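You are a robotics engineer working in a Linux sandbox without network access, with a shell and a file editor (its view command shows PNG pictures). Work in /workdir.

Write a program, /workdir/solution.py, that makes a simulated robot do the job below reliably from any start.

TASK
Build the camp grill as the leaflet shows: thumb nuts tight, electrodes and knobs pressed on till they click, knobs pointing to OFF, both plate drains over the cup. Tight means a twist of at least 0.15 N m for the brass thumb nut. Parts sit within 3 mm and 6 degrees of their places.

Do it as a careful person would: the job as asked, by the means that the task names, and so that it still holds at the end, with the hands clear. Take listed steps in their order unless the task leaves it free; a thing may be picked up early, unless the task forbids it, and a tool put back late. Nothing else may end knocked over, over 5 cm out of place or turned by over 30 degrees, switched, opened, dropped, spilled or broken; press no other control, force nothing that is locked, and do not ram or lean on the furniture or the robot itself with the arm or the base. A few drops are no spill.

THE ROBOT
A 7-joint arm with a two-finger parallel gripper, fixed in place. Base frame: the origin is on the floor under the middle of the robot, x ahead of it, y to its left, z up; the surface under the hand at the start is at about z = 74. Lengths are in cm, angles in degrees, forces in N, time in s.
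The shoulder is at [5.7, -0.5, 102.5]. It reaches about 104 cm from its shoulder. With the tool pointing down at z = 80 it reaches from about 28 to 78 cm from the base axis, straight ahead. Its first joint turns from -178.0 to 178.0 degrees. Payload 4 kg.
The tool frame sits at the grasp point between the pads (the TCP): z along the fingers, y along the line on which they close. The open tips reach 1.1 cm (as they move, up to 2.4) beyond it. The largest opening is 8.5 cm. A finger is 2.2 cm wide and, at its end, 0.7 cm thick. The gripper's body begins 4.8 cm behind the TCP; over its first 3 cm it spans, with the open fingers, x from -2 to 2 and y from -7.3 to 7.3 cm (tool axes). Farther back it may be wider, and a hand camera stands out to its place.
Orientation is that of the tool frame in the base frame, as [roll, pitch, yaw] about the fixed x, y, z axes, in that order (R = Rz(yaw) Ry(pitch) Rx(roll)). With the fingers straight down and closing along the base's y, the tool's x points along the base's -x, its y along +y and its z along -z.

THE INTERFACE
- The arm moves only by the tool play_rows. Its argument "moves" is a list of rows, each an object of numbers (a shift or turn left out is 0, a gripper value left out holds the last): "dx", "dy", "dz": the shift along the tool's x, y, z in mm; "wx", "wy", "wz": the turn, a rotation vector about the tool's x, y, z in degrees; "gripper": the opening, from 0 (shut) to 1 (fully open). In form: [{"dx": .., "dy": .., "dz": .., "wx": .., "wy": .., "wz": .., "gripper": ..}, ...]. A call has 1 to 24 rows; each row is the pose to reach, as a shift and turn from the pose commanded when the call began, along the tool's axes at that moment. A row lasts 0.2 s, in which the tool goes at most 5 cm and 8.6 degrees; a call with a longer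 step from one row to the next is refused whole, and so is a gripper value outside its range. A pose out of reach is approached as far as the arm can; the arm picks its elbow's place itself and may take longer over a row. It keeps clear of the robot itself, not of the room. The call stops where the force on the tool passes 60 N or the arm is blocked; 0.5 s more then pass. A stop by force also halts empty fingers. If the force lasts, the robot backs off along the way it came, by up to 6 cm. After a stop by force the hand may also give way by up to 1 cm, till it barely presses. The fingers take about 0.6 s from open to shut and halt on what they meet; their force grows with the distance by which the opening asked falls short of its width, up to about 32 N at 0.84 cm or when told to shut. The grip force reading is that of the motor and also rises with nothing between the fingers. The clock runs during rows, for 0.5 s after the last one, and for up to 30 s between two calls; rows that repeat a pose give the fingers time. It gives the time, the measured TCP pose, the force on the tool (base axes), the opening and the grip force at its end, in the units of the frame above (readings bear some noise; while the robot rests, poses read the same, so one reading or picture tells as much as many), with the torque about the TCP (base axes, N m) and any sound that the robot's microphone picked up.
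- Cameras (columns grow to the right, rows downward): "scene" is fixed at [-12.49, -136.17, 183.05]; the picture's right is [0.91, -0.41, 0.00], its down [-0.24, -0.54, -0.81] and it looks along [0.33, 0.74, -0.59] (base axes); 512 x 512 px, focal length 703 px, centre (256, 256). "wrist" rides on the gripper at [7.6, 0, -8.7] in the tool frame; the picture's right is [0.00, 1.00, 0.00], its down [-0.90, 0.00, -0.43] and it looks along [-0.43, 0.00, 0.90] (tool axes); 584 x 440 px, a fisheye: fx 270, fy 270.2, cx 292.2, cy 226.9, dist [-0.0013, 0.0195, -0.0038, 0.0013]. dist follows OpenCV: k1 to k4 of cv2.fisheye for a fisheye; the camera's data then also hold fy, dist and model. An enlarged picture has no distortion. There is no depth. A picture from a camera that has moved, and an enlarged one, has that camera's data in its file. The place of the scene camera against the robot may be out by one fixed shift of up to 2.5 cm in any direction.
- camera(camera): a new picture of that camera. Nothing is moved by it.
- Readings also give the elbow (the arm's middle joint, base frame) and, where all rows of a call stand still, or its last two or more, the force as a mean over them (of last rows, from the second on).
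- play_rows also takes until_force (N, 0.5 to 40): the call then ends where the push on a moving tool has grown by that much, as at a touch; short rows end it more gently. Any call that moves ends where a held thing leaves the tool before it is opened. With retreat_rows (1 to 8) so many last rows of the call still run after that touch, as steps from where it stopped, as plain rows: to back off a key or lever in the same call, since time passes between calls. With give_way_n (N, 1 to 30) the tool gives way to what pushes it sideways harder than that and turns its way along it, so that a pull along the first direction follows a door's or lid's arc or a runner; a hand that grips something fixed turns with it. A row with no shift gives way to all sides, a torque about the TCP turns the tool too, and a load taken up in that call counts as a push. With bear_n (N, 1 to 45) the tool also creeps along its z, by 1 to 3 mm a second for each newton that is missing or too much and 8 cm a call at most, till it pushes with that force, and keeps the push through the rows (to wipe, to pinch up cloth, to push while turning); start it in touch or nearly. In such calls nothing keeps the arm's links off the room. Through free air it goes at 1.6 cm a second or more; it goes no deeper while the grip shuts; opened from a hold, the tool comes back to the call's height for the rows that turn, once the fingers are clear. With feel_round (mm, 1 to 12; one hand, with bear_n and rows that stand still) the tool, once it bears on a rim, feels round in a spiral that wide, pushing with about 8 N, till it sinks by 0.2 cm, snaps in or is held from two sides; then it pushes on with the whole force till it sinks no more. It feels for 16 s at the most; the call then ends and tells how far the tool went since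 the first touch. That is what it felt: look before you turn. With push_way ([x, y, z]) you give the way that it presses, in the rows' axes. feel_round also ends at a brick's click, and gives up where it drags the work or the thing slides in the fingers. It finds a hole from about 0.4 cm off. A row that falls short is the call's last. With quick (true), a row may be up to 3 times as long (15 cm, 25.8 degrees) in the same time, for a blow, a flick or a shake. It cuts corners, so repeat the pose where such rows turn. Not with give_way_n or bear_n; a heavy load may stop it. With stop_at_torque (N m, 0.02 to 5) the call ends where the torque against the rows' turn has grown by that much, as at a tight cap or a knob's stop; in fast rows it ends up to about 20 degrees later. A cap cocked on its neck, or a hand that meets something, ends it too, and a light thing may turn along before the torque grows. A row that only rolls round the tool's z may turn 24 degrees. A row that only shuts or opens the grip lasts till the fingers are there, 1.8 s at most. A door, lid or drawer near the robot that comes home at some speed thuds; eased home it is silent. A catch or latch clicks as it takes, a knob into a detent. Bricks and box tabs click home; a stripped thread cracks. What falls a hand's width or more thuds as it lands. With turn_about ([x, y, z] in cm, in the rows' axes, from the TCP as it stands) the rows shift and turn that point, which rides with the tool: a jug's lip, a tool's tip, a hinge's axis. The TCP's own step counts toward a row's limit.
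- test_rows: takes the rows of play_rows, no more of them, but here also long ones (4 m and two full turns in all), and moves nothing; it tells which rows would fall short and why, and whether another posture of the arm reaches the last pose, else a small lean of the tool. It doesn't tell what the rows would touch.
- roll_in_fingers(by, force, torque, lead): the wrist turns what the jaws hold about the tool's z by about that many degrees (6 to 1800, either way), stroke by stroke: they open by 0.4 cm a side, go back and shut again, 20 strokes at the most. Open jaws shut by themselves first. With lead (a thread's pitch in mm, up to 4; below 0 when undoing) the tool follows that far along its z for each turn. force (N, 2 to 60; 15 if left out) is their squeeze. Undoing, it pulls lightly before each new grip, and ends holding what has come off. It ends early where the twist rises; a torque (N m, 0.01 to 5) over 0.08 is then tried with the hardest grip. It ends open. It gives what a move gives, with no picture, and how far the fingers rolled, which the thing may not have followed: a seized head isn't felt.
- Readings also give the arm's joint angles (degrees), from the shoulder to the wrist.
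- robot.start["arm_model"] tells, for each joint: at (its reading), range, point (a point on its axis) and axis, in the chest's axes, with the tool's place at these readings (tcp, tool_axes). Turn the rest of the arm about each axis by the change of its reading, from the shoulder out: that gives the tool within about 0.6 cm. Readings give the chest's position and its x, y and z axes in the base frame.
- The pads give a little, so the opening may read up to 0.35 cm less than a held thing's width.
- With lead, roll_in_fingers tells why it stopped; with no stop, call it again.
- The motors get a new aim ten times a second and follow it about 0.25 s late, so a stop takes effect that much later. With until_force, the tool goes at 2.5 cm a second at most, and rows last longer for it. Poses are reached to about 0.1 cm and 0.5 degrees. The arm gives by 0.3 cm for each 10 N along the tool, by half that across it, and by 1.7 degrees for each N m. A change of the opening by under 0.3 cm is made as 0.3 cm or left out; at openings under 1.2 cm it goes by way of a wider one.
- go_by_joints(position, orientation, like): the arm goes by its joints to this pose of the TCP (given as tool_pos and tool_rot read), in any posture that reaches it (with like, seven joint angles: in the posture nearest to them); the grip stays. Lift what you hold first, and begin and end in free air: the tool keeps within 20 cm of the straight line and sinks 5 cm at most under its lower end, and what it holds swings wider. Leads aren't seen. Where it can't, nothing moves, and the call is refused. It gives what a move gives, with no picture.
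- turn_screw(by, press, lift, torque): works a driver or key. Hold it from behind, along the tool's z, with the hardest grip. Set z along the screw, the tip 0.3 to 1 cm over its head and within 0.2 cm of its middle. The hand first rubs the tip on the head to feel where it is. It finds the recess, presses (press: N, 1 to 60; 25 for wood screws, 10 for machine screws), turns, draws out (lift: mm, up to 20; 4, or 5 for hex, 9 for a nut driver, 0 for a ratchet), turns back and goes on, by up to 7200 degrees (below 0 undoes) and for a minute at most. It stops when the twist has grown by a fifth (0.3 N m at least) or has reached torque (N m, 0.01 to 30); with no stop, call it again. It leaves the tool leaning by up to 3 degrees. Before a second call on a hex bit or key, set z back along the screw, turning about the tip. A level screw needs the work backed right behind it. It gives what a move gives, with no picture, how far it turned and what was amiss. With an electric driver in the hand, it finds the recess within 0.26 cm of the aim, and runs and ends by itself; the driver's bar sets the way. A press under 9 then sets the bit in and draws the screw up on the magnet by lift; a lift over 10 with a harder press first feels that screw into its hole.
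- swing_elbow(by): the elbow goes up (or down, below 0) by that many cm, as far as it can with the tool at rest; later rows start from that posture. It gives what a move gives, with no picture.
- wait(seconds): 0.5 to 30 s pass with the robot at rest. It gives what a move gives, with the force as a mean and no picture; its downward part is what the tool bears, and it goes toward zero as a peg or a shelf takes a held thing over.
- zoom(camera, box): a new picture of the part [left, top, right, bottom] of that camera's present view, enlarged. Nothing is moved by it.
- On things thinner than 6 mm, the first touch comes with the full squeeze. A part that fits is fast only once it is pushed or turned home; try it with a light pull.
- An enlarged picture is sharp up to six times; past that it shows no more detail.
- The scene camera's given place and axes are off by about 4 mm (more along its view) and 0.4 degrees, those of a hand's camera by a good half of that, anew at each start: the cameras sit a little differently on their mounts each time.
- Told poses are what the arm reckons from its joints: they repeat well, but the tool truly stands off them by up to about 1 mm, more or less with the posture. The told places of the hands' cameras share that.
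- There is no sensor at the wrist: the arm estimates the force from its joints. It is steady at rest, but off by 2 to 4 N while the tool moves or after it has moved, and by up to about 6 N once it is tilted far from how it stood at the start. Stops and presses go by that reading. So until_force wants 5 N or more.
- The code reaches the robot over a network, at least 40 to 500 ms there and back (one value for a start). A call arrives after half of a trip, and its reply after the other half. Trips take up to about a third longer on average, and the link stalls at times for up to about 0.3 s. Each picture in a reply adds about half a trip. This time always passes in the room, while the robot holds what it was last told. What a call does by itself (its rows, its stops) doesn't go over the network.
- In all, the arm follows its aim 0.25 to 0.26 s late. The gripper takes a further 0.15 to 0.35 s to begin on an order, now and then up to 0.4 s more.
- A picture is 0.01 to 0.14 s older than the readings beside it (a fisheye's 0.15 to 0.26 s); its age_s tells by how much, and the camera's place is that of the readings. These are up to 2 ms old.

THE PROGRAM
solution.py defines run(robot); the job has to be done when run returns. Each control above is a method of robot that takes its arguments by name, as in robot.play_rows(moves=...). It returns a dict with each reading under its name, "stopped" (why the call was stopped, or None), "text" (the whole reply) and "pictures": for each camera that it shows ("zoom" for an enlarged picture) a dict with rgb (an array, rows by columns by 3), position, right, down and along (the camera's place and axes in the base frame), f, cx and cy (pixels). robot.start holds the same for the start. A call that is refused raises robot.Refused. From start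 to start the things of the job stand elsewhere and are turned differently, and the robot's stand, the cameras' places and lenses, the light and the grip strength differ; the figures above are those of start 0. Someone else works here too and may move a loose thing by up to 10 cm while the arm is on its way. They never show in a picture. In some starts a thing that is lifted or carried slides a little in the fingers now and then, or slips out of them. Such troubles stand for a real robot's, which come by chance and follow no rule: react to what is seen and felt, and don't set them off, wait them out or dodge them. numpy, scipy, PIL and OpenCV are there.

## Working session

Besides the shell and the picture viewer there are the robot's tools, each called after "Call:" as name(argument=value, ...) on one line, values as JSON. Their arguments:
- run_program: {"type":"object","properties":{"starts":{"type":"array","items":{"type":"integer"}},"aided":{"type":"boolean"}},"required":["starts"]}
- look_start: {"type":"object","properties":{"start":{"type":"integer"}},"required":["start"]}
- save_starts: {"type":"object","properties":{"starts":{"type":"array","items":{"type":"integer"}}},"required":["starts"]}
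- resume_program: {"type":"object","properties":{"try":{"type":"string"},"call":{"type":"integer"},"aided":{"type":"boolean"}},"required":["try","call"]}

Start 0 reads:
clock: 0.0
tool_pos: [43.94, 10.74, 111.12]
tool_rot: [179.9, -0.1, 180.0]
ft_force: [0.0, 0.0, 0.0]
ft_torque: [0.0, 0.0, 0.0]
grip_width: 8.53
gripper_force: 0.0
joint angles: [-30.2, 23.3, -69.6, 80.6, 21.6, 90.8, 142.5]
elbow: [19.4, -8.9, 141.4]
chest position: [0.0, 0.01, 102.49]
chest axes: [[1.0, 0.0, 0.0], [0.0, 1.0, 0.0], [0.0, 0.0, 1.0]]
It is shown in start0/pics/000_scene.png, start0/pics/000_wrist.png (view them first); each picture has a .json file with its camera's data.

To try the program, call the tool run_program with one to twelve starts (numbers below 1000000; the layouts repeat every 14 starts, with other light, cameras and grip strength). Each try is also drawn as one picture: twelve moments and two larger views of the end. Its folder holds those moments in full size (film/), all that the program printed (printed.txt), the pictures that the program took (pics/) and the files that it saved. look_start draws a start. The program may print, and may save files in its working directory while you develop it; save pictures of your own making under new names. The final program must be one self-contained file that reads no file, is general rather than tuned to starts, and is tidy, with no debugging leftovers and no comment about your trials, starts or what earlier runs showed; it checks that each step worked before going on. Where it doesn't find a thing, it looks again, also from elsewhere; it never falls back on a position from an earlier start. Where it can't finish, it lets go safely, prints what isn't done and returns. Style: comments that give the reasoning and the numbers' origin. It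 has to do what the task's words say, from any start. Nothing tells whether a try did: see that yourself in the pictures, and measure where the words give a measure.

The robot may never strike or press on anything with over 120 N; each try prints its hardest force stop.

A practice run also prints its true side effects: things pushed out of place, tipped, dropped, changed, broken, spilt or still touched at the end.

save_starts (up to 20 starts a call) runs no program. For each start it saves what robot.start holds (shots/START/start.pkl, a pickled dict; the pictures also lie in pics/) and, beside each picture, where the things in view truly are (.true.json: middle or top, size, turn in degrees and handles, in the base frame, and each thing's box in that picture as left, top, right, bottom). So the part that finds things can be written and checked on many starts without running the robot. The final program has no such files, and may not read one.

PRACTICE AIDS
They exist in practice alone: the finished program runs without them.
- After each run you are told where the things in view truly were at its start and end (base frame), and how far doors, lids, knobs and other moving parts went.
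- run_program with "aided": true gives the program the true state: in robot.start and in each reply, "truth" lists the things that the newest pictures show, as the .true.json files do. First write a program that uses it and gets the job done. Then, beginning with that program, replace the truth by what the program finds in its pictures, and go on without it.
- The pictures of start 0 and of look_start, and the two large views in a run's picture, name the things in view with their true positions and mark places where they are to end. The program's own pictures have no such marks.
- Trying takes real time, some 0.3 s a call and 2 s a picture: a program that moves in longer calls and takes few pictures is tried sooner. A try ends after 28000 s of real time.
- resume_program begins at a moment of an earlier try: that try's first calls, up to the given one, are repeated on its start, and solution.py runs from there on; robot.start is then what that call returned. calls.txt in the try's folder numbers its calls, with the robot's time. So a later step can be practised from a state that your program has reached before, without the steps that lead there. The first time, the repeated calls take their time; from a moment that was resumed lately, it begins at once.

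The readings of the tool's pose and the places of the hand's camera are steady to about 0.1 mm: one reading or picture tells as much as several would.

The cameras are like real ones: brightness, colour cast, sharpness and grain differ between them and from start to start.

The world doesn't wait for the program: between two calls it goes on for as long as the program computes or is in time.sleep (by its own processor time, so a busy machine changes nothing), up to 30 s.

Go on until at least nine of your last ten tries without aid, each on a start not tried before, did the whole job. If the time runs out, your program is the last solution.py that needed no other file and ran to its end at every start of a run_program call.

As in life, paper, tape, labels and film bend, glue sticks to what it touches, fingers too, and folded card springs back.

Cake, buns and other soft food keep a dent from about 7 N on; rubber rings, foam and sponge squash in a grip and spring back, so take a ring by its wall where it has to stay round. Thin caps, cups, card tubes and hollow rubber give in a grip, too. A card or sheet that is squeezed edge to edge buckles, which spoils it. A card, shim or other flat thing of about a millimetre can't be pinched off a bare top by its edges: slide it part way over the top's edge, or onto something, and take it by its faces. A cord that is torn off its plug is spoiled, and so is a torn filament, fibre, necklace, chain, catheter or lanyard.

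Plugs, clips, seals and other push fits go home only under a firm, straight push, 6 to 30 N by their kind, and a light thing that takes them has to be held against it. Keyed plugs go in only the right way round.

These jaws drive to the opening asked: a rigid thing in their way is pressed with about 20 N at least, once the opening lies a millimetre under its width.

```bash
cd /workdir && ls -laR . | head -50 && cat start0/pics/*.json; nproc; free -g; python3 -V
```

```text
.:
total 16
drwxr-xr-x  4 agent agent 4096 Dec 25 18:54 .
drwxr-xr-x 22 root  root  4096 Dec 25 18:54 ..
drwxr-xr-x  2 agent agent 4096 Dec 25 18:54 pics
drwxr-xr-x  3 agent agent 4096 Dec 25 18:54 start0

./pics:
total 8
drwxr-xr-x 2 agent agent 4096 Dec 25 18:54 .
drwxr-xr-x 4 agent agent 4096 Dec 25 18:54 ..

./start0:
total 12
drwxr-xr-x 3 agent agent 4096 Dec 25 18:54 .
drwxr-xr-x 4 agent agent 4096 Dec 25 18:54 ..
drwxr-xr-x 2 agent agent 4096 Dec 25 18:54 pics

./start0/pics:
total 776
drwxr-xr-x 2 agent agent   4096 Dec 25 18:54 .
drwxr-xr-x 3 agent agent   4096 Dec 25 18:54 ..
-rw-r--r-- 1 agent agent    199 Jan  1  1970 000_scene.json
-rw-r--r-- 1 agent agent 415819 Jan  1  1970 000_scene.png
-rw-r--r-- 1 agent agent    270 Jan  1  1970 000_wrist.json
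-rw-r--r-- 1 agent agent 356529 Jan  1  1970 000_wrist.png
{"position": [-12.49, -136.17, 183.05], "right": [0.9123, -0.4095, 0.0], "down": [-0.2403, -0.5353, -0.8098], "along": [0.3316, 0.7388, -0.5868], "f": 703.4, "cx": 256.0, "cy": 256.0, "age_s": 0.037}{"position": [36.31, 10.67, 119.68], "right": [-0.0003, 1.0, 0.0001], "down": [0.9032, 0.0002, 0.4292], "along": [0.4292, 0.0002, -0.9032], "f": 270.0, "cx": 292.2, "cy": 226.9, "fy": 270.2, "dist": [-0.0013, 0.0195, -0.0038, 0.0013], "model": "fisheye", "age_s": 0.184}2
               total        used        free      shared  buff/cache   available
Mem:               3           0           3           0           0           3
Swap:              0           0           0
Python 3.13.15
```

View /workdir/start0/pics/000_scene.png

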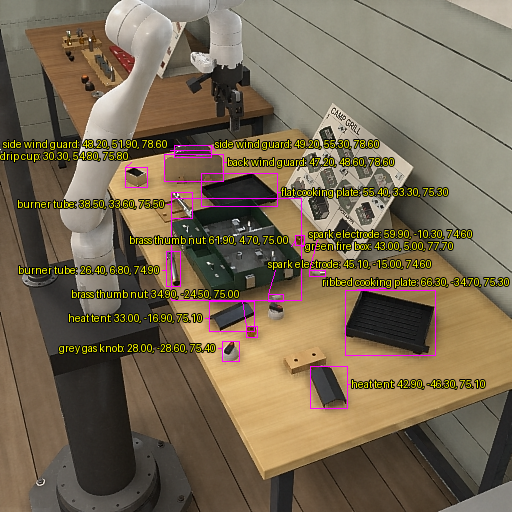

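View /workdir/start0/pics/000_wrist.png

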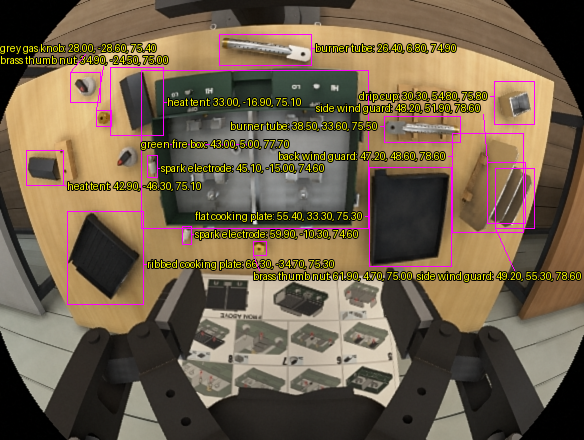

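Call:
save_starts(starts=[0,1,2,3,4,5,6,7,8,9,10,11,12,13])

```text
shots/0: start.pkl, pics/000_scene.true.json, pics/000_wrist.true.json
shots/1: start.pkl, pics/000_scene.true.json, pics/000_wrist.true.json
shots/2: start.pkl, pics/000_scene.true.json, pics/000_wrist.true.json
shots/3: start.pkl, pics/000_scene.true.json, pics/000_wrist.true.json
shots/4: start.pkl, pics/000_scene.true.json, pics/000_wrist.true.json
shots/5: start.pkl, pics/000_scene.true.json, pics/000_wrist.true.json
shots/6: start.pkl, pics/000_scene.true.json, pics/000_wrist.true.json
shots/7: start.pkl, pics/000_scene.true.json, pics/000_wrist.true.json
shots/8: start.pkl, pics/000_scene.true.json, pics/000_wrist.true.json
shots/9: start.pkl, pics/000_scene.true.json, pics/000_wrist.true.json
shots/10: start.pkl, pics/000_scene.true.json, pics/000_wrist.true.json
shots/11: start.pkl, pics/000_scene.true.json, pics/000_wrist.true.json
shots/12: start.pkl, pics/000_scene.true.json, pics/000_wrist.true.json
shots/13: start.pkl, pics/000_scene.true.json, pics/000_wrist.true.json
```

Call:
look_start(start=1)

```text
clock: 0.0
tool_pos: [44.15, 31.63, 104.31]
tool_rot: [180.0, 0.0, -179.8]
ft_force: [0.0, 0.0, 0.0]
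ft_torque: [0.0, 0.0, 0.0]
grip_width: 8.53
gripper_force: 0.1
joint angles: [36.7, 26.3, -4.8, 72.9, 2.2, 80.9, 138.8]
elbow: [21.19, 10.69, 140.2]
chest position: [-0.01, 0.01, 102.47]
chest axes: [[1.0, -0.0002, 0.0], [0.0002, 1.0, 0.0], [0.0, 0.0, 1.0]]
pictures: runs/002_start1/pics/000_scene.png, runs/002_start1/pics/000_wrist.png
```

```bash
cd /workdir && ls -R shots/0 runs; cat shots/0/pics/000_scene.true.json; echo; cat shots/0/pics/000_wrist.true.json; python3 -c "
import pickle
d=pickle.load(open('shots/0/start.pkl','rb'))
for k,v in d.items():
    if k=='pictures':
        for c,p in v.items(): print(c,{a:(b.shape if a=='rgb' else b) for a,b in p.items()})
    else: print(k,v)
"; pip list 2>/dev/null
```

```text
runs:
002_start1

runs/002_start1:
pics

runs/002_start1/pics:
000_scene.json
000_scene.png
000_wrist.json
000_wrist.png

shots/0:
pics
start.pkl

shots/0/pics:
000_scene.json
000_scene.png
000_scene.true.json
000_wrist.json
000_wrist.png
000_wrist.true.json
{"time_s": 0.0, "things": [{"name": "green fire box", "centre": [43.0, 5.0, 77.7], "size": [33.1, 25.0, 7.5], "yaw": -90.0, "tilt": 0, "foot_top_z": [74.0, 81.5], "box": [171, 198, 301, 300]}, {"name": "burner tube", "centre": [26.4, 6.8, 74.9], "size": [2.2, 14.2, 1.8], "yaw": -11.0, "tilt": 0, "foot_top_z": [74.0, 75.8], "box": [166, 251, 180, 286]}, {"name": "heat tent", "centre": [33.0, -16.9, 75.1], "size": [4.8, 9.7, 2.2], "yaw": -78.0, "tilt": 0, "foot_top_z": [74.0, 76.1], "box": [209, 301, 254, 331]}, {"name": "flat cooking plate", "centre": [55.4, 33.3, 75.3], "size": [15.1, 19.0, 2.7], "yaw": -84.0, "tilt": 0, "foot_top_z": [74.0, 76.7], "box": [201, 173, 277, 206]}, {"name": "burner tube", "centre": [38.5, 33.6, 75.5], "size": [2.2, 14.2, 1.8], "yaw": -176.0, "tilt": 4, "foot_top_z":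 [74.5, 76.5], "box": [171, 192, 192, 218]}, {"name": "heat tent", "centre": [42.9, -46.3, 75.1], "size": [4.8, 9.7, 2.2], "yaw": -10.0, "tilt": 0, "foot_top_z": [74.0, 76.1], "box": [310, 366, 347, 408]}, {"name": "ribbed cooking plate", "centre": [66.3, -34.7, 75.3], "size": [15.1, 19.0, 2.7], "yaw": 45.0, "tilt": 0, "foot_top_z": [74.0, 76.7], "box": [345, 290, 435, 355]}, {"name": "side wind guard", "centre": [49.2, 55.3, 78.6], "size": [11.6, 0.3, 8.0], "yaw": -17.0, "tilt": 3, "foot_top_z": [74.6, 82.6], "box": [174, 145, 211, 154]}, {"name": "side wind guard", "centre": [48.2, 51.9, 78.6], "size": [11.6, 0.3, 8.0], "yaw": -17.0, "tilt": 3, "foot_top_z": [74.6, 82.6], "box": [174, 150, 211, 157]}, {"name": "back wind guard", "centre": [47.2, 48.6, 78.6], "size": [17.8, 0.3, 8.0], "yaw": -17.0, "tilt": 3, "foot_top_z": [74.6, 82.6], "box": [164, 154, 223, 181]}, {"name": "drip cup", "centre": [30.3, 54.8, 75.8], "size": [5.6, 3.8, 3.6], "yaw": 116.0, "tilt": 0, "foot_top_z": [74.0, 77.6], "box": [125, 167, 147, 187]}, {"name": "brass thumb nut", "centre": [34.9, -24.5, 75.0], "size": [2.4, 2.1, 2.0], "yaw": 135.0, "tilt": 0, "foot_top_z": [74.0, 76.0], "box": [246, 326, 257, 337]}, {"name": "spark electrode", "centre": [45.1, -15.0, 74.6], "size": [1.3, 1.3, 3.3], "yaw": -176.0, "tilt": 90, "foot_top_z": [74.0, 75.3], "box": [268, 294, 283, 301]}, {"name": "grey gas knob", "centre": [28.0, -28.6, 75.4], "size": [3.8, 3.8, 2.8], "yaw": -50.0, "tilt": 0, "foot_top_z": [74.0, 76.8], "box": [222, 341, 239, 361]}, {"name": "brass thumb nut", "centre": [61.9, 4.7, 75.0], "size": [2.4, 2.1, 2.0], "yaw": -63.0, "tilt": 0, "foot_top_z": [74.0, 76.0], "box": [295, 235, 304, 245]}, {"name": "spark electrode", "centre": [59.9, -10.3, 74.6], "size": [1.3, 1.3, 3.3], "yaw": -27.0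, "tilt": 90, "foot_top_z": [74.0, 75.3], "box": [309, 270, 325, 276]}]}
{"time_s": 0.0, "things": [{"name": "green fire box", "centre": [43.0, 5.0, 77.7], "size": [33.1, 25.0, 7.5], "yaw": -90.0, "tilt": 0, "foot_top_z": [74.0, 81.5], "box": [141, 70, 368, 228]}, {"name": "burner tube", "centre": [26.4, 6.8, 74.9], "size": [2.2, 14.2, 1.8], "yaw": -11.0, "tilt": 0, "foot_top_z": [74.0, 75.8], "box": [219, 34, 311, 65]}, {"name": "heat tent", "centre": [33.0, -16.9, 75.1], "size": [4.8, 9.7, 2.2], "yaw": -78.0, "tilt": 0, "foot_top_z": [74.0, 76.1], "box": [110, 67, 163, 135]}, {"name": "flat cooking plate", "centre": [55.4, 33.3, 75.3], "size": [15.1, 19.0, 2.7], "yaw": -84.0, "tilt": 0, "foot_top_z": [74.0, 76.7], "box": [369, 167, 451, 266]}, {"name": "burner tube", "centre": [38.5, 33.6, 75.5], "size": [2.2, 14.2, 1.8], "yaw": -176.0, "tilt": 4, "foot_top_z": [74.5, 76.5], "box": [384, 116, 460, 142]}, {"name": "heat tent", "centre": [42.9, -46.3, 75.1], "size": [4.8, 9.7, 2.2], "yaw": -10.0, "tilt": 0, "foot_top_z": [74.0, 76.1], "box": [26, 150, 63, 185]}, {"name": "ribbed cooking plate", "centre": [66.3, -34.7, 75.3], "size": [15.1, 19.0, 2.7], "yaw": 45.0, "tilt": 0, "foot_top_z": [74.0, 76.7], "box": [67, 211, 143, 304]}, {"name": "side wind guard", "centre": [49.2, 55.3, 78.6], "size": [11.6, 0.3, 8.0], "yaw": -17.0, "tilt": 3, "foot_top_z": [74.6, 82.6], "box": [495, 168, 534, 228]}, {"name": "side wind guard", "centre": [48.2, 51.9, 78.6], "size": [11.6, 0.3, 8.0], "yaw": -17.0, "tilt": 3, "foot_top_z": [74.6, 82.6], "box": [487, 162, 525, 223]}, {"name": "back wind guard", "centre": [47.2, 48.6, 78.6], "size": [17.8, 0.3, 8.0], "yaw": -17.0, "tilt": 3, "foot_top_z": [74.6, 82.6], "box": [452, 133, 523, 232]}, {"name": "drip cup", "centre": [30.3, 54.8, 75.8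], "size": [5.6, 3.8, 3.6], "yaw": 116.0, "tilt": 0, "foot_top_z": [74.0, 77.6], "box": [494, 81, 534, 124]}, {"name": "brass thumb nut", "centre": [34.9, -24.5, 75.0], "size": [2.4, 2.1, 2.0], "yaw": 135.0, "tilt": 0, "foot_top_z": [74.0, 76.0], "box": [96, 110, 111, 126]}, {"name": "spark electrode", "centre": [45.1, -15.0, 74.6], "size": [1.3, 1.3, 3.3], "yaw": -176.0, "tilt": 90, "foot_top_z": [74.0, 75.3], "box": [147, 155, 157, 177]}, {"name": "grey gas knob", "centre": [28.0, -28.6, 75.4], "size": [3.8, 3.8, 2.8], "yaw": -50.0, "tilt": 0, "foot_top_z": [74.0, 76.8], "box": [70, 72, 100, 102]}, {"name": "brass thumb nut", "centre": [61.9, 4.7, 75.0], "size": [2.4, 2.1, 2.0], "yaw": -63.0, "tilt": 0, "foot_top_z": [74.0, 76.0], "box": [253, 241, 266, 255]}, {"name": "spark electrode", "centre": [59.9, -10.3, 74.6], "size": [1.3, 1.3, 3.3], "yaw": -27.0, "tilt": 90, "foot_top_z": [74.0, 75.3], "box": [182, 226, 191, 244]}]}stopped None
text clock: 0.0
tool_pos: [43.94, 10.74, 111.12]
tool_rot: [179.9, -0.1, 180.0]
ft_force: [0.0, 0.0, 0.0]
ft_torque: [0.0, 0.0, 0.0]
grip_width: 8.53
gripper_force: 0.0
joint angles: [-30.2, 23.3, -69.6, 80.6, 21.6, 90.8, 142.5]
elbow: [19.4, -8.9, 141.4]
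chest position: [0.0, 0.01, 102.49]
chest axes: [[1.0, 0.0, 0.0], [0.0, 1.0, 0.0], [0.0, 0.0, 1.0]]
clock 0.0
tool_pos [43.94, 10.74, 111.12]
tool_rot [179.9, -0.1, 180.0]
ft_force [0.0, 0.0, 0.0]
ft_torque [0.0, 0.0, 0.0]
grip_width 8.53
gripper_force 0.0
joint angles [-30.2, 23.3, -69.6, 80.6, 21.6, 90.8, 142.5]
elbow [19.4, -8.9, 141.4]
chest position [0.0, 0.01, 102.49]
chest axes [[1.0, 0.0, 0.0], [0.0, 1.0, 0.0], [0.0, 0.0, 1.0]]
scene {'position': array([ -12.49, -136.17,  183.05]), 'right': array([ 0.9123, -0.4095,  0.    ]), 'down': array([-0.2403, -0.5353, -0.8098]), 'along': array([ 0.3316,  0.7388, -0.5868]), 'f': 703.4, 'cx': 256.0, 'cy': 256.0, 'age_s': 0.037, 'rgb': (512, 512, 3)}
wrist {'position': array([ 36.31,  10.67, 119.68]), 'right': array([-3.e-04,  1.e+00,  1.e-04]), 'down': array([9.032e-01, 2.000e-04, 4.292e-01]), 'along': array([ 4.292e-01,  2.000e-04, -9.032e-01]), 'f': 270.0, 'cx': 292.2, 'cy': 226.9, 'fy': 270.2, 'dist': array([-0.0013,  0.0195, -0.0038,  0.0013]), 'model': 'fisheye', 'age_s': 0.184, 'rgb': (440, 584, 3)}
arm_model {'at': [-30.18, 23.26, -69.6, 80.58, 21.62, 90.82, 142.54], 'range': [[-175.0, 175.0], [-126.0, 126.0], [-175.0, 175.0], [2.0, 145.0], [-175.0, 175.0], [-117.0, 117.0], [-175.0, 175.0]], 'point': [[6.0, 0.0, -12.84], [5.73, -0.46, 0.0], [12.59, -5.19, 19.33], [19.41, -8.9, 38.89], [35.59, 4.24, 39.43], [43.99, 10.7, 39.58], [43.96, 10.73, 22.84]], 'axis': [[0.0, 0.0, 1.0], [0.5027, 0.8645, 0.0], [-0.3413, 0.1985, -0.9187], [-0.5691, 0.7343, 0.3701], [-0.7938, -0.608, -0.0145], [-0.6081, 0.7939, 0.0017], [0.001, -0.0014, 1.0]], 'slides': [False, False, False, False, False, False, False], 'tcp': [43.95, 10.75, 8.63], 'tool_axes': [[-1.0, 0.0001, 0.001], [0.0001, 1.0, 0.0014], [-0.001, 0.0014, -1.0]]}
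```

View /workdir/runs/002_start1/pics/000_scene.png

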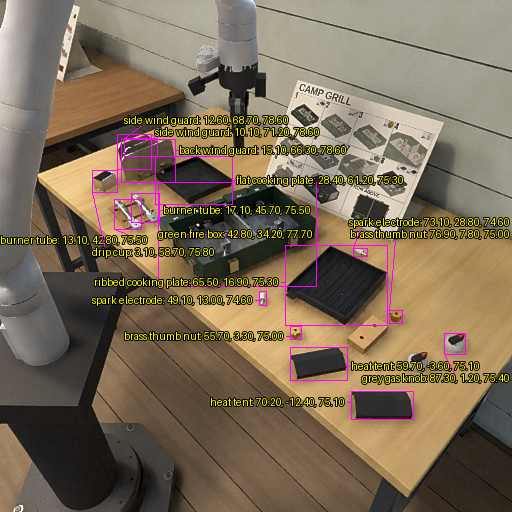

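View /workdir/runs/002_start1/pics/000_wrist.png

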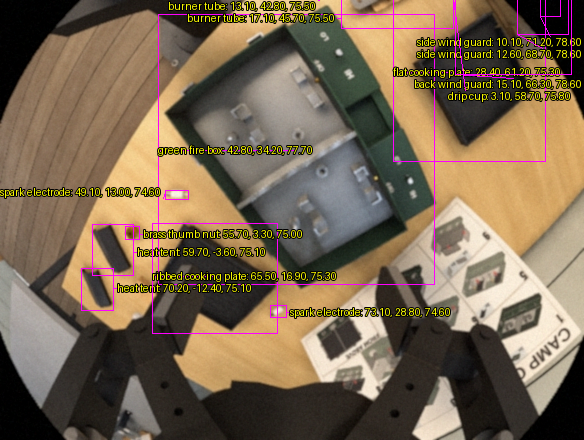

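```bash
cd /workdir && python3 -c "
import json,glob
for s in range(14):
    a=json.load(open(f'shots/{s}/pics/000_scene.true.json'))['things']
    b=json.load(open(f'shots/{s}/pics/000_wrist.true.json'))['things']
    seen={}
    for t in a+b: seen[(t['name'],tuple(t['centre']))]=t
    import pickle
    d=pickle.load(open(f'shots/{s}/start.pkl','rb'))
    print('START',s,d['tool_pos'],d['tool_rot'],d['chest position'],d['pictures']['scene']['position'],d['pictures']['scene']['f'],d['pictures']['wrist']['f'],len(seen))
    for k in sorted(seen): t=seen[k]; print('   ',t['name'],t['centre'],t['size'],t['yaw'],t['tilt'],t['foot_top_z'], {x:t[x] for x in t if x not in ('name','centre','size','yaw','tilt','foot_top_z','box')} or '')
"; python3 -c "import cv2,scipy,numpy,PIL;print(cv2.__version__,scipy.__version__,numpy.__version__,PIL.__version__)"; python3 -c "import matplotlib" ; python3 -c "import torch"; python3 -c "import sklearn"; python3 -c "import mujoco"; which gcc g++ cc
```

```text
START 0 [43.94, 10.74, 111.12] [179.9, -0.1, 180.0] [0.0, 0.01, 102.49] [ -12.49 -136.17  183.05] 703.4 270.0 16
    back wind guard [47.2, 48.6, 78.6] [17.8, 0.3, 8.0] -17.0 3 [74.6, 82.6] 
    brass thumb nut [34.9, -24.5, 75.0] [2.4, 2.1, 2.0] 135.0 0 [74.0, 76.0] 
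    brass thumb nut [61.9, 4.7, 75.0] [2.4, 2.1, 2.0] -63.0 0 [74.0, 76.0] 
    burner tube [26.4, 6.8, 74.9] [2.2, 14.2, 1.8] -11.0 0 [74.0, 75.8] 
    burner tube [38.5, 33.6, 75.5] [2.2, 14.2, 1.8] -176.0 4 [74.5, 76.5] 
    drip cup [30.3, 54.8, 75.8] [5.6, 3.8, 3.6] 116.0 0 [74.0, 77.6] 
    flat cooking plate [55.4, 33.3, 75.3] [15.1, 19.0, 2.7] -84.0 0 [74.0, 76.7] 
    green fire box [43.0, 5.0, 77.7] [33.1, 25.0, 7.5] -90.0 0 [74.0, 81.5] 
    grey gas knob [28.0, -28.6, 75.4] [3.8, 3.8, 2.8] -50.0 0 [74.0, 76.8] 
    heat tent [33.0, -16.9, 75.1] [4.8, 9.7, 2.2] -78.0 0 [74.0, 76.1] 
    heat tent [42.9, -46.3, 75.1] [4.8, 9.7, 2.2] -10.0 0 [74.0, 76.1] 
    ribbed cooking plate [66.3, -34.7, 75.3] [15.1, 19.0, 2.7] 45.0 0 [74.0, 76.7] 
    side wind guard [48.2, 51.9, 78.6] [11.6, 0.3, 8.0] -17.0 3 [74.6, 82.6] 
    side wind guard [49.2, 55.3, 78.6] [11.6, 0.3, 8.0] -17.0 3 [74.6, 82.6] 
    spark electrode [45.1, -15.0, 74.6] [1.3, 1.3, 3.3] -176.0 90 [74.0, 75.3] 
    spark electrode [59.9, -10.3, 74.6] [1.3, 1.3, 3.3] -27.0 90 [74.0, 75.3] 
START 1 [44.15, 31.63, 104.31] [180.0, 0.0, -179.8] [-0.01, 0.01, 102.47] [ 48.77 -55.78 148.11] 464.1 270.0 16
    back wind guard [15.1, 66.3, 78.6] [17.8, 0.3, 8.0] 45.0 3 [74.6, 82.6] 
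    brass thumb nut [55.7, 3.3, 75.0] [2.4, 2.1, 2.0] -36.0 0 [74.0, 76.0] 
    brass thumb nut [76.9, 7.8, 75.0] [2.4, 2.1, 2.0] -74.0 0 [74.0, 76.0] 
    burner tube [13.1, 42.8, 75.5] [2.2, 14.2, 1.8] -145.0 4 [74.5, 76.5] 
    burner tube [17.1, 45.7, 75.5] [2.2, 14.2, 1.8] -145.0 4 [74.5, 76.5] 
    drip cup [3.1, 58.7, 75.8] [5.6, 3.8, 3.6] 59.0 0 [74.0, 77.6] 
    flat cooking plate [28.4, 61.2, 75.3] [15.1, 19.0, 2.7] -139.0 0 [74.0, 76.7] 
    green fire box [42.8, 34.2, 77.7] [33.1, 25.0, 7.5] -147.0 0 [74.0, 81.5] 
    grey gas knob [87.3, 1.2, 75.4] [3.8, 3.8, 2.8] -66.0 0 [74.0, 76.8] 
    heat tent [59.7, -3.6, 75.1] [4.8, 9.7, 2.2] -77.0 0 [74.0, 76.1] 
    heat tent [70.2, -12.4, 75.1] [4.8, 9.7, 2.2] -90.0 0 [74.0, 76.1] 
    ribbed cooking plate [65.5, 16.9, 75.3] [15.1, 19.0, 2.7] -38.0 0 [74.0, 76.7] 
    side wind guard [10.1, 71.2, 78.6] [11.6, 0.3, 8.0] 45.0 3 [74.6, 82.6] 
    side wind guard [12.6, 68.7, 78.6] [11.6, 0.3, 8.0] 45.0 3 [74.6, 82.6] 
    spark electrode [49.1, 13.0, 74.6] [1.3, 1.3, 3.3] -94.0 90 [74.0, 75.3] 
    spark electrode [73.1, 28.8, 74.6] [1.3, 1.3, 3.3] -44.0 90 [74.0, 75.3] 
START 2 [35.75, -28.94, 101.36] [-180.0, 0.0, 179.9] [-0.0, -0.01, 102.48] [ -8.18  77.76 142.68] 518.0 270.0 16
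    back wind guard [50.5, 51.3, 78.6] [17.8, 0.3, 8.0] 25.0 3 [74.6, 82.6] 
    brass thumb nut [66.0, -38.3, 75.0] [2.4, 2.1, 2.0] -32.0 0 [74.0, 76.0] 
    brass thumb nut [74.5, -16.5, 75.0] [2.4, 2.1, 2.0] -91.0 0 [74.0, 76.0] 
    burner tube [32.4, 37.8, 75.5] [2.2, 14.2, 1.8] 172.0 4 [74.5, 76.5] 
    burner tube [37.4, 37.1, 75.5] [2.2, 14.2, 1.8] 172.0 4 [74.5, 76.5] 
    drip cup [34.0, 62.1, 75.8] [5.6, 3.8, 3.6] 105.0 0 [74.0, 77.6] 
    flat cooking plate [53.7, 36.7, 75.3] [15.1, 19.0, 2.7] -93.0 0 [74.0, 76.7] 
    green fire box [48.1, 9.2, 77.7] [33.1, 25.0, 7.5] -87.0 0 [74.0, 81.5] 
    grey gas knob [56.5, -35.8, 75.4] [3.8, 3.8, 2.8] -132.0 0 [74.0, 76.8] 
    heat tent [33.8, -17.6, 75.1] [4.8, 9.7, 2.2] -120.0 0 [74.0, 76.1] 
    heat tent [36.6, -30.8, 75.1] [4.8, 9.7, 2.2] -179.0 0 [74.0, 76.1] 
    ribbed cooking plate [52.7, -20.1, 75.3] [15.1, 19.0, 2.7] -94.0 0 [74.0, 76.7] 
    side wind guard [47.5, 57.6, 78.6] [11.6, 0.3, 8.0] 25.0 3 [74.6, 82.6] 
    side wind guard [49.0, 54.5, 78.6] [11.6, 0.3, 8.0] 25.0 3 [74.6, 82.6] 
    spark electrode [29.4, -33.1, 74.6] [1.3, 1.3, 3.3] 81.0 90 [74.0, 75.3] 
    spark electrode [77.7, -11.1, 74.6] [1.3, 1.3, 3.3] 10.0 90 [74.0, 75.3] 
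START 3 [45.97, -0.05, 105.02] [-179.8, 0.1, -180.0] [0.01, -0.01, 102.47] [-14.22  90.54 151.9 ] 513.5 270.0 16
    back wind guard [36.4, 71.8, 78.6] [17.8, 0.3, 8.0] -17.0 3 [74.6, 82.6] 
    brass thumb nut [50.2, -17.8, 75.0] [2.4, 2.1, 2.0] 152.0 0 [74.0, 76.0] 
    brass thumb nut [63.3, 9.9, 75.0] [2.4, 2.1, 2.0] -58.0 0 [74.0, 76.0] 
    burner tube [24.7, 25.5, 74.9] [2.2, 14.2, 1.8] -14.0 0 [74.0, 75.8] 
    burner tube [33.8, 53.9, 75.5] [2.2, 14.2, 1.8] 173.0 4 [74.5, 76.5] 
    drip cup [25.9, 62.2, 75.8] [5.6, 3.8, 3.6] 167.0 0 [74.0, 77.6] 
    flat cooking plate [56.0, 52.1, 75.3] [15.1, 19.0, 2.7] -103.0 0 [74.0, 76.7] 
    green fire box [43.6, 23.7, 77.7] [33.1, 25.0, 7.5] -93.0 0 [74.0, 81.5] 
    grey gas knob [43.7, -32.2, 75.4] [3.8, 3.8, 2.8] 123.0 0 [74.0, 76.8] 
    heat tent [29.7, -9.0, 75.1] [4.8, 9.7, 2.2] -68.0 0 [74.0, 76.1] 
    heat tent [30.9, 1.1, 75.1] [4.8, 9.7, 2.2] -96.0 0 [74.0, 76.1] 
    ribbed cooking plate [49.0, -4.2, 75.3] [15.1, 19.0, 2.7] -96.0 0 [74.0, 76.7] 
    side wind guard [37.5, 75.1, 78.6] [11.6, 0.3, 8.0] -17.0 3 [74.6, 82.6] 
    side wind guard [38.5, 78.4, 78.6] [11.6, 0.3, 8.0] -17.0 3 [74.6, 82.6] 
    spark electrode [25.2, -18.8, 74.6] [1.3, 1.3, 3.3] -135.0 90 [74.0, 75.3] 
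    spark electrode [71.0, -2.3, 74.6] [1.3, 1.3, 3.3] 93.0 90 [74.0, 75.3] 
START 4 [48.37, -17.91, 103.71] [180.0, -0.1, 180.0] [-0.01, -0.01, 102.48] [ -1.64 106.87 186.43] 686.1 270.0 16
    back wind guard [44.5, 56.6, 78.6] [17.8, 0.3, 8.0] 7.0 3 [74.6, 82.6] 
    brass thumb nut [32.5, -32.2, 75.0] [2.4, 2.1, 2.0] -133.0 0 [74.0, 76.0] 
    brass thumb nut [53.0, -11.4, 75.0] [2.4, 2.1, 2.0] -14.0 0 [74.0, 76.0] 
    burner tube [29.0, 40.8, 75.5] [2.2, 14.2, 1.8] 177.0 4 [74.5, 76.5] 
    burner tube [34.0, 40.5, 75.5] [2.2, 14.2, 1.8] 177.0 4 [74.5, 76.5] 
    drip cup [42.3, 71.1, 75.8] [5.6, 3.8, 3.6] 158.0 0 [74.0, 77.6] 
    flat cooking plate [52.7, 44.5, 75.3] [15.1, 19.0, 2.7] -94.0 0 [74.0, 76.7] 
    green fire box [43.0, 15.0, 77.7] [33.1, 25.0, 7.5] -90.0 0 [74.0, 81.5] 
    grey gas knob [29.4, -25.4, 75.4] [3.8, 3.8, 2.8] 29.0 0 [74.0, 76.8] 
    heat tent [31.3, -15.1, 75.1] [4.8, 9.7, 2.2] 117.0 0 [74.0, 76.1] 
    heat tent [45.1, -14.4, 75.1] [4.8, 9.7, 2.2] -148.0 0 [74.0, 76.1] 
    ribbed cooking plate [69.2, -30.1, 75.3] [15.1, 19.0, 2.7] 127.0 0 [74.0, 76.7] 
    side wind guard [43.6, 63.6, 78.6] [11.6, 0.3, 8.0] 7.0 3 [74.6, 82.6] 
    side wind guard [44.0, 60.1, 78.6] [11.6, 0.3, 8.0] 7.0 3 [74.6, 82.6] 
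    spark electrode [36.3, -5.7, 74.6] [1.3, 1.3, 3.3] 97.0 90 [74.0, 75.3] 
    spark electrode [57.0, -4.8, 74.6] [1.3, 1.3, 3.3] 129.0 90 [74.0, 75.3] 
START 5 [16.31, 42.98, 103.41] [180.0, -0.1, -180.0] [-0.01, -0.01, 102.47] [ 68.63 -66.53 183.11] 603.5 270.0 16
    back wind guard [15.3, 70.2, 78.6] [17.8, 0.3, 8.0] 27.0 3 [74.6, 82.6] 
    brass thumb nut [61.8, 32.6, 75.0] [2.4, 2.1, 2.0] 89.0 0 [74.0, 76.0] 
    brass thumb nut [88.2, 28.9, 75.0] [2.4, 2.1, 2.0] -55.0 0 [74.0, 76.0] 
    burner tube [12.2, 41.0, 75.5] [2.2, 14.2, 1.8] -141.0 4 [74.5, 76.5] 
    burner tube [16.0, 44.2, 75.5] [2.2, 14.2, 1.8] -141.0 4 [74.5, 76.5] 
    drip cup [0.0, 61.6, 75.8] [5.6, 3.8, 3.6] 148.0 0 [74.0, 77.6] 
    flat cooking plate [28.1, 60.3, 75.3] [15.1, 19.0, 2.7] 37.0 0 [74.0, 76.7] 
    green fire box [44.1, 39.0, 77.7] [33.1, 25.0, 7.5] 41.0 0 [74.0, 81.5] 
    grey gas knob [76.8, -7.0, 75.4] [3.8, 3.8, 2.8] -68.0 0 [74.0, 76.8] 
    heat tent [47.9, 9.5, 75.1] [4.8, 9.7, 2.2] -65.0 0 [74.0, 76.1] 
    heat tent [56.7, 2.8, 75.1] [4.8, 9.7, 2.2] -39.0 0 [74.0, 76.1] 
    ribbed cooking plate [64.3, 19.1, 75.3] [15.1, 19.0, 2.7] 130.0 0 [74.0, 76.7] 
    side wind guard [12.1, 76.4, 78.6] [11.6, 0.3, 8.0] 27.0 3 [74.6, 82.6] 
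    side wind guard [13.7, 73.3, 78.6] [11.6, 0.3, 8.0] 27.0 3 [74.6, 82.6] 
    spark electrode [63.4, -5.0, 74.6] [1.3, 1.3, 3.3] 136.0 90 [74.0, 75.3] 
    spark electrode [72.3, 30.6, 74.6] [1.3, 1.3, 3.3] -89.0 90 [74.0, 75.3] 
START 6 [34.92, -34.13, 105.25] [-180.0, 0.0, 180.0] [0.0, 0.02, 102.48] [ 12.28  68.44 149.29] 502.8 270.0 16
    back wind guard [59.3, 31.4, 78.6] [17.8, 0.3, 8.0] -5.0 3 [74.6, 82.6] 
    brass thumb nut [55.4, -34.9, 75.0] [2.4, 2.1, 2.0] -167.0 0 [74.0, 76.0] 
    brass thumb nut [58.8, -58.4, 75.0] [2.4, 2.1, 2.0] -111.0 0 [74.0, 76.0] 
    burner tube [44.7, 20.0, 75.5] [2.2, 14.2, 1.8] 180.0 4 [74.5, 76.5] 
    burner tube [72.0, 14.6, 74.9] [2.2, 14.2, 1.8] 1.0 0 [74.0, 75.8] 
    drip cup [45.4, 44.8, 75.8] [5.6, 3.8, 3.6] -128.0 0 [74.0, 77.6] 
    flat cooking plate [58.8, 19.7, 75.3] [15.1, 19.0, 2.7] -93.0 0 [74.0, 76.7] 
    green fire box [48.6, -6.6, 77.7] [33.1, 25.0, 7.5] -90.0 0 [74.0, 81.5] 
    grey gas knob [36.0, -42.5, 75.4] [3.8, 3.8, 2.8] 76.0 0 [74.0, 76.8] 
    heat tent [41.2, -35.5, 75.1] [4.8, 9.7, 2.2] -90.0 0 [74.0, 76.1] 
    heat tent [41.4, -28.9, 75.1] [4.8, 9.7, 2.2] -90.0 0 [74.0, 76.1] 
    ribbed cooking plate [70.9, -41.3, 75.3] [15.1, 19.0, 2.7] -95.0 0 [74.0, 76.7] 
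    side wind guard [59.5, 34.9, 78.6] [11.6, 0.3, 8.0] -5.0 3 [74.6, 82.6] 
    side wind guard [59.8, 38.4, 78.6] [11.6, 0.3, 8.0] -5.0 3 [74.6, 82.6] 
    spark electrode [43.2, -42.0, 74.6] [1.3, 1.3, 3.3] 95.0 90 [74.0, 75.3] 
    spark electrode [46.4, -54.6, 74.6] [1.3, 1.3, 3.3] -79.0 90 [74.0, 75.3] 
START 7 [42.33, -17.95, 107.23] [180.0, 0.0, 180.0] [-0.01, -0.0, 102.48] [-31.82  79.24 171.13] 693.7 270.0 16
    back wind guard [52.5, 41.2, 78.6] [17.8, 0.3, 8.0] 0.0 3 [74.6, 82.6] 
    brass thumb nut [40.8, -31.0, 75.0] [2.4, 2.1, 2.0] 167.0 0 [74.0, 76.0] 
    brass thumb nut [61.4, -54.0, 75.0] [2.4, 2.1, 2.0] -100.0 0 [74.0, 76.0] 
    burner tube [31.3, 12.1, 74.9] [2.2, 14.2, 1.8] -178.0 0 [74.0, 75.8] 
    burner tube [36.1, 51.4, 74.9] [2.2, 14.2, 1.8] -116.0 0 [74.0, 75.8] 
    drip cup [36.2, 39.2, 75.8] [5.6, 3.8, 3.6] -45.0 0 [74.0, 77.6] 
    flat cooking plate [56.4, 29.4, 75.3] [15.1, 19.0, 2.7] -96.0 0 [74.0, 76.7] 
    green fire box [48.2, 1.7, 77.7] [33.1, 25.0, 7.5] -94.0 0 [74.0, 81.5] 
    grey gas knob [37.3, -44.4, 75.4] [3.8, 3.8, 2.8] 82.0 0 [74.0, 76.8] 
    heat tent [34.7, -33.2, 75.1] [4.8, 9.7, 2.2] 172.0 0 [74.0, 76.1] 
    heat tent [36.9, -21.5, 75.1] [4.8, 9.7, 2.2] -79.0 0 [74.0, 76.1] 
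    ribbed cooking plate [56.1, -25.5, 75.3] [15.1, 19.0, 2.7] -91.0 0 [74.0, 76.7] 
    side wind guard [52.5, 44.7, 78.6] [11.6, 0.3, 8.0] 0.0 3 [74.6, 82.6] 
    side wind guard [52.5, 48.2, 78.6] [11.6, 0.3, 8.0] 0.0 3 [74.6, 82.6] 
    spark electrode [45.0, -49.1, 74.6] [1.3, 1.3, 3.3] 99.0 90 [74.0, 75.3] 
    spark electrode [58.5, -49.5, 74.6] [1.3, 1.3, 3.3] 140.0 90 [74.0, 75.3] 
START 8 [46.66, -3.79, 108.51] [-179.9, 0.0, -179.9] [-0.04, -0.02, 102.47] [-15.47  83.12 183.53] 664.3 270.0 16
    back wind guard [52.5, 41.2, 78.6] [17.8, 0.3, 8.0] 0.0 3 [74.6, 82.6] 
    brass thumb nut [69.2, -26.5, 75.0] [2.4, 2.1, 2.0] -17.0 0 [74.0, 76.0] 
    brass thumb nut [80.9, -39.7, 75.0] [2.4, 2.1, 2.0] 101.0 0 [74.0, 76.0] 
    burner tube [38.9, 30.8, 75.5] [2.2, 14.2, 1.8] -172.0 4 [74.5, 76.5] 
    burner tube [47.3, 30.2, 74.9] [2.2, 14.2, 1.8] -171.0 0 [74.0, 75.8] 
    drip cup [54.0, 57.2, 75.8] [5.6, 3.8, 3.6] -93.0 0 [74.0, 77.6] 
    flat cooking plate [60.8, 27.7, 75.3] [15.1, 19.0, 2.7] 177.0 0 [74.0, 76.7] 
    green fire box [49.9, -1.1, 77.7] [33.1, 25.0, 7.5] -92.0 0 [74.0, 81.5] 
    grey gas knob [67.5, -36.4, 75.4] [3.8, 3.8, 2.8] 92.0 0 [74.0, 76.8] 
    heat tent [37.0, -29.8, 75.1] [4.8, 9.7, 2.2] -24.0 0 [74.0, 76.1] 
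    heat tent [49.6, -53.5, 75.1] [4.8, 9.7, 2.2] 178.0 0 [74.0, 76.1] 
    ribbed cooking plate [53.1, -30.8, 75.3] [15.1, 19.0, 2.7] -88.0 0 [74.0, 76.7] 
    side wind guard [52.5, 44.7, 78.6] [11.6, 0.3, 8.0] 0.0 3 [74.6, 82.6] 
    side wind guard [52.5, 48.2, 78.6] [11.6, 0.3, 8.0] 0.0 3 [74.6, 82.6] 
    spark electrode [62.0, -47.2, 74.6] [1.3, 1.3, 3.3] 179.0 90 [74.0, 75.3] 
    spark electrode [66.2, -12.7, 74.6] [1.3, 1.3, 3.3] -150.0 90 [74.0, 75.3] 
START 9 [44.22, -12.11, 103.94] [180.0, 0.0, 180.0] [-0.0, -0.0, 102.48] [ -8.95  89.22 181.47] 692.0 270.0 16
    back wind guard [57.8, 51.4, 78.6] [17.8, 0.3, 8.0] 14.0 3 [74.6, 82.6] 
    brass thumb nut [59.4, -43.8, 75.0] [2.4, 2.1, 2.0] -77.0 0 [74.0, 76.0] 
    brass thumb nut [70.8, -15.9, 75.0] [2.4, 2.1, 2.0] 67.0 0 [74.0, 76.0] 
    burner tube [41.6, 33.2, 75.5] [2.2, 14.2, 1.8] 155.0 4 [74.5, 76.5] 
    burner tube [46.1, 31.0, 75.5] [2.2, 14.2, 1.8] 155.0 4 [74.5, 76.5] 
    drip cup [38.5, 56.0, 75.8] [5.6, 3.8, 3.6] 136.0 0 [74.0, 77.6] 
    flat cooking plate [64.0, 29.8, 75.3] [15.1, 19.0, 2.7] -87.0 0 [74.0, 76.7] 
    green fire box [51.6, 3.4, 77.7] [33.1, 25.0, 7.5] -90.0 0 [74.0, 81.5] 
    grey gas knob [41.3, -45.6, 75.4] [3.8, 3.8, 2.8] -25.0 0 [74.0, 76.8] 
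    heat tent [39.9, -28.8, 75.1] [4.8, 9.7, 2.2] -148.0 0 [74.0, 76.1] 
    heat tent [40.2, -18.4, 75.1] [4.8, 9.7, 2.2] -89.0 0 [74.0, 76.1] 
    ribbed cooking plate [58.0, -25.2, 75.3] [15.1, 19.0, 2.7] -88.0 0 [74.0, 76.7] 
    side wind guard [56.1, 58.1, 78.6] [11.6, 0.3, 8.0] 14.0 3 [74.6, 82.6] 
    side wind guard [56.9, 54.7, 78.6] [11.6, 0.3, 8.0] 14.0 3 [74.6, 82.6] 
    spark electrode [34.4, -5.8, 74.6] [1.3, 1.3, 3.3] 28.0 90 [74.0, 75.3] 
    spark electrode [73.6, -8.9, 74.6] [1.3, 1.3, 3.3] -173.0 90 [74.0, 75.3] 
START 10 [43.9, -14.92, 108.54] [180.0, -0.1, -179.9] [0.01, -0.0, 102.47] [ -5.8  -69.34 146.24] 501.0 270.0 16
    back wind guard [48.4, 48.7, 78.6] [17.8, 0.3, 8.0] 4.0 3 [74.6, 82.6] 
    brass thumb nut [64.2, -19.2, 75.0] [2.4, 2.1, 2.0] 47.0 0 [74.0, 76.0] 
    brass thumb nut [69.3, -34.0, 75.0] [2.4, 2.1, 2.0] -68.0 0 [74.0, 76.0] 
    burner tube [28.4, 12.5, 74.9] [2.2, 14.2, 1.8] 1.0 0 [74.0, 75.8] 
    burner tube [33.8, 30.0, 75.5] [2.2, 14.2, 1.8] -175.0 4 [74.5, 76.5] 
    drip cup [31.5, 45.8, 75.8] [5.6, 3.8, 3.6] -162.0 0 [74.0, 77.6] 
    flat cooking plate [50.7, 33.9, 75.3] [15.1, 19.0, 2.7] 79.0 0 [74.0, 76.7] 
    green fire box [46.6, 3.7, 77.7] [33.1, 25.0, 7.5] -85.0 0 [74.0, 81.5] 
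    grey gas knob [30.0, -37.7, 75.4] [3.8, 3.8, 2.8] -145.0 0 [74.0, 76.8] 
    heat tent [32.3, -21.3, 75.1] [4.8, 9.7, 2.2] 173.0 0 [74.0, 76.1] 
    heat tent [38.5, -49.4, 75.1] [4.8, 9.7, 2.2] -72.0 0 [74.0, 76.1] 
    ribbed cooking plate [49.6, -24.2, 75.3] [15.1, 19.0, 2.7] -96.0 0 [74.0, 76.7] 
    side wind guard [47.8, 55.6, 78.6] [11.6, 0.3, 8.0] 4.0 3 [74.6, 82.6] 
    side wind guard [48.1, 52.2, 78.6] [11.6, 0.3, 8.0] 4.0 3 [74.6, 82.6] 
    spark electrode [34.1, -31.1, 74.6] [1.3, 1.3, 3.3] 173.0 90 [74.0, 75.3] 
    spark electrode [73.2, -37.9, 74.6] [1.3, 1.3, 3.3] 180.0 90 [74.0, 75.3] 
START 11 [36.58, 26.21, 108.41] [-180.0, 0.0, 179.9] [-0.01, -0.01, 102.48] [ 10.95  83.92 163.82] 535.4 270.0 16
    back wind guard [45.3, 60.2, 78.6] [17.8, 0.3, 8.0] 11.0 3 [74.6, 82.6] 
    brass thumb nut [36.9, -19.9, 75.0] [2.4, 2.1, 2.0] -43.0 0 [74.0, 76.0] 
    brass thumb nut [55.7, 5.3, 75.0] [2.4, 2.1, 2.0] 149.0 0 [74.0, 76.0] 
    burner tube [33.4, 14.8, 74.9] [2.2, 14.2, 1.8] 4.0 0 [74.0, 75.8] 
    burner tube [37.3, 47.4, 75.5] [2.2, 14.2, 1.8] -173.0 4 [74.5, 76.5] 
    drip cup [58.6, 72.6, 75.8] [5.6, 3.8, 3.6] 79.0 0 [74.0, 77.6] 
    flat cooking plate [53.2, 46.6, 75.3] [15.1, 19.0, 2.7] 85.0 0 [74.0, 76.7] 
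    green fire box [54.1, 22.8, 77.7] [33.1, 25.0, 7.5] -179.0 0 [74.0, 81.5] 
    grey gas knob [35.5, -11.3, 75.4] [3.8, 3.8, 2.8] -130.0 0 [74.0, 76.8] 
    heat tent [35.3, 1.0, 75.1] [4.8, 9.7, 2.2] -84.0 0 [74.0, 76.1] 
    heat tent [42.2, -33.5, 75.1] [4.8, 9.7, 2.2] 68.0 0 [74.0, 76.1] 
    ribbed cooking plate [54.0, -10.4, 75.3] [15.1, 19.0, 2.7] -87.0 0 [74.0, 76.7] 
    side wind guard [44.0, 67.1, 78.6] [11.6, 0.3, 8.0] 11.0 3 [74.6, 82.6] 
    side wind guard [44.6, 63.7, 78.6] [11.6, 0.3, 8.0] 11.0 3 [74.6, 82.6] 
    spark electrode [63.3, -32.1, 74.6] [1.3, 1.3, 3.3] 134.0 90 [74.0, 75.3] 
    spark electrode [67.8, 1.0, 74.6] [1.3, 1.3, 3.3] 144.0 90 [74.0, 75.3] 
START 12 [26.02, 41.86, 103.86] [-180.0, 0.0, 180.0] [-0.01, 0.01, 102.47] [  8.83 -28.93 174.  ] 484.3 270.0 16
    back wind guard [48.6, 70.0, 78.6] [17.8, 0.3, 8.0] -24.0 3 [74.6, 82.6] 
    brass thumb nut [59.3, -14.8, 75.0] [2.4, 2.1, 2.0] -60.0 0 [74.0, 76.0] 
    brass thumb nut [63.8, -0.8, 75.0] [2.4, 2.1, 2.0] 148.0 0 [74.0, 76.0] 
    burner tube [25.4, 27.9, 74.9] [2.2, 14.2, 1.8] -4.0 0 [74.0, 75.8] 
    burner tube [28.8, 50.8, 75.5] [2.2, 14.2, 1.8] -172.0 4 [74.5, 76.5] 
    drip cup [33.0, 65.9, 75.8] [5.6, 3.8, 3.6] 106.0 0 [74.0, 77.6] 
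    flat cooking plate [49.7, 53.9, 75.3] [15.1, 19.0, 2.7] -93.0 0 [74.0, 76.7] 
    green fire box [42.8, 23.5, 77.7] [33.1, 25.0, 7.5] -87.0 0 [74.0, 81.5] 
    grey gas knob [43.3, -29.4, 75.4] [3.8, 3.8, 2.8] -107.0 0 [74.0, 76.8] 
    heat tent [30.3, -16.8, 75.1] [4.8, 9.7, 2.2] -147.0 0 [74.0, 76.1] 
    heat tent [30.3, 1.2, 75.1] [4.8, 9.7, 2.2] -86.0 0 [74.0, 76.1] 
    ribbed cooking plate [48.3, -3.8, 75.3] [15.1, 19.0, 2.7] -88.0 0 [74.0, 76.7] 
    side wind guard [50.0, 73.2, 78.6] [11.6, 0.3, 8.0] -24.0 3 [74.6, 82.6] 
    side wind guard [51.5, 76.4, 78.6] [11.6, 0.3, 8.0] -24.0 3 [74.6, 82.6] 
    spark electrode [33.7, -8.4, 74.6] [1.3, 1.3, 3.3] -27.0 90 [74.0, 75.3] 
    spark electrode [71.7, -19.9, 74.6] [1.3, 1.3, 3.3] 84.0 90 [74.0, 75.3] 
START 13 [18.08, 42.22, 103.77] [-179.9, 0.0, 180.0] [-0.0, -0.0, 102.49] [ 61.63 -46.47 161.88] 484.6 270.0 16
    back wind guard [19.5, 63.0, 78.6] [17.8, 0.3, 8.0] 35.0 3 [74.6, 82.6] 
    brass thumb nut [85.1, -13.8, 75.0] [2.4, 2.1, 2.0] -172.0 0 [74.0, 76.0] 
    brass thumb nut [94.3, 2.1, 75.0] [2.4, 2.1, 2.0] 116.0 0 [74.0, 76.0] 
    burner tube [26.9, 45.8, 74.9] [2.2, 14.2, 1.8] 28.0 0 [74.0, 75.8] 
    burner tube [36.4, 36.8, 74.9] [2.2, 14.2, 1.8] 128.0 0 [74.0, 75.8] 
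    drip cup [10.1, 43.9, 75.8] [5.6, 3.8, 3.6] 3.0 0 [74.0, 77.6] 
    flat cooking plate [38.4, 56.0, 75.3] [15.1, 19.0, 2.7] 131.0 0 [74.0, 76.7] 
    green fire box [50.1, 26.4, 77.7] [33.1, 25.0, 7.5] -137.0 0 [74.0, 81.5] 
    grey gas knob [70.2, -8.2, 75.4] [3.8, 3.8, 2.8] -45.0 0 [74.0, 76.8] 
    heat tent [57.6, 4.8, 75.1] [4.8, 9.7, 2.2] -25.0 0 [74.0, 76.1] 
    heat tent [61.3, -3.1, 75.1] [4.8, 9.7, 2.2] -45.0 0 [74.0, 76.1] 
    ribbed cooking plate [73.8, 15.7, 75.3] [15.1, 19.0, 2.7] -47.0 0 [74.0, 76.7] 
    side wind guard [15.5, 68.7, 78.6] [11.6, 0.3, 8.0] 35.0 3 [74.6, 82.6] 
    side wind guard [17.5, 65.8, 78.6] [11.6, 0.3, 8.0] 35.0 3 [74.6, 82.6] 
    spark electrode [75.9, 2.1, 74.6] [1.3, 1.3, 3.3] 22.0 90 [74.0, 75.3] 
    spark electrode [84.4, 0.1, 74.6] [1.3, 1.3, 3.3] -46.0 90 [74.0, 75.3] 
4.12.0 1.16.1 2.3.5 12.3.0Traceback (most recent call last):
  File "<string>", line 1, in <module>
    import matplotlib
ModuleNotFoundError: No module named 'matplotlib'
Traceback (most recent call last):
  File "<string>", line 1, in <module>
    import torch
ModuleNotFoundError: No module named 'torch'
Traceback (most recent call last):
  File "<string>", line 1, in <module>
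    import sklearn
ModuleNotFoundError: No module named 'sklearn'
which: no gcc in (/usr/local/sbin:/usr/local/bin:/usr/sbin:/usr/bin:/sbin:/bin)
which: no g++ in (/usr/local/sbin:/usr/local/bin:/usr/sbin:/usr/bin:/sbin:/bin)
which: no cc in (/usr/local/sbin:/usr/local/bin:/usr/sbin:/usr/bin:/sbin:/bin)
```

```bash
cd /workdir && python3 -c "
import pickle,numpy as np
from PIL import Image
for cam in ('scene','wrist'):
  ims=[pickle.load(open(f'shots/{s}/start.pkl','rb'))['pictures'][cam]['rgb'] for s in range(14)]
  print([i.shape for i in ims])
  h,w=ims[0].shape[:2]
  for part in range(2):
    W=Image.new('RGB',(w*4,h*2))
    for i,im in enumerate(ims[part*8:part*8+8]): W.paste(Image.fromarray(im),((i%4)*w,(i//4)*h))
    W.save(f'pics/all_{cam}{part}.png')
"
```

```text
[(512, 512, 3), (512, 512, 3), (512, 512, 3), (512, 512, 3), (512, 512, 3), (512, 512, 3), (512, 512, 3), (512, 512, 3), (512, 512, 3), (512, 512, 3), (512, 512, 3), (512, 512, 3), (512, 512, 3), (512, 512, 3)]
[(440, 584, 3), (440, 584, 3), (440, 584, 3), (440, 584, 3), (440, 584, 3), (440, 584, 3), (440, 584, 3), (440, 584, 3), (440, 584, 3), (440, 584, 3), (440, 584, 3), (440, 584, 3), (440, 584, 3), (440, 584, 3)]
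```

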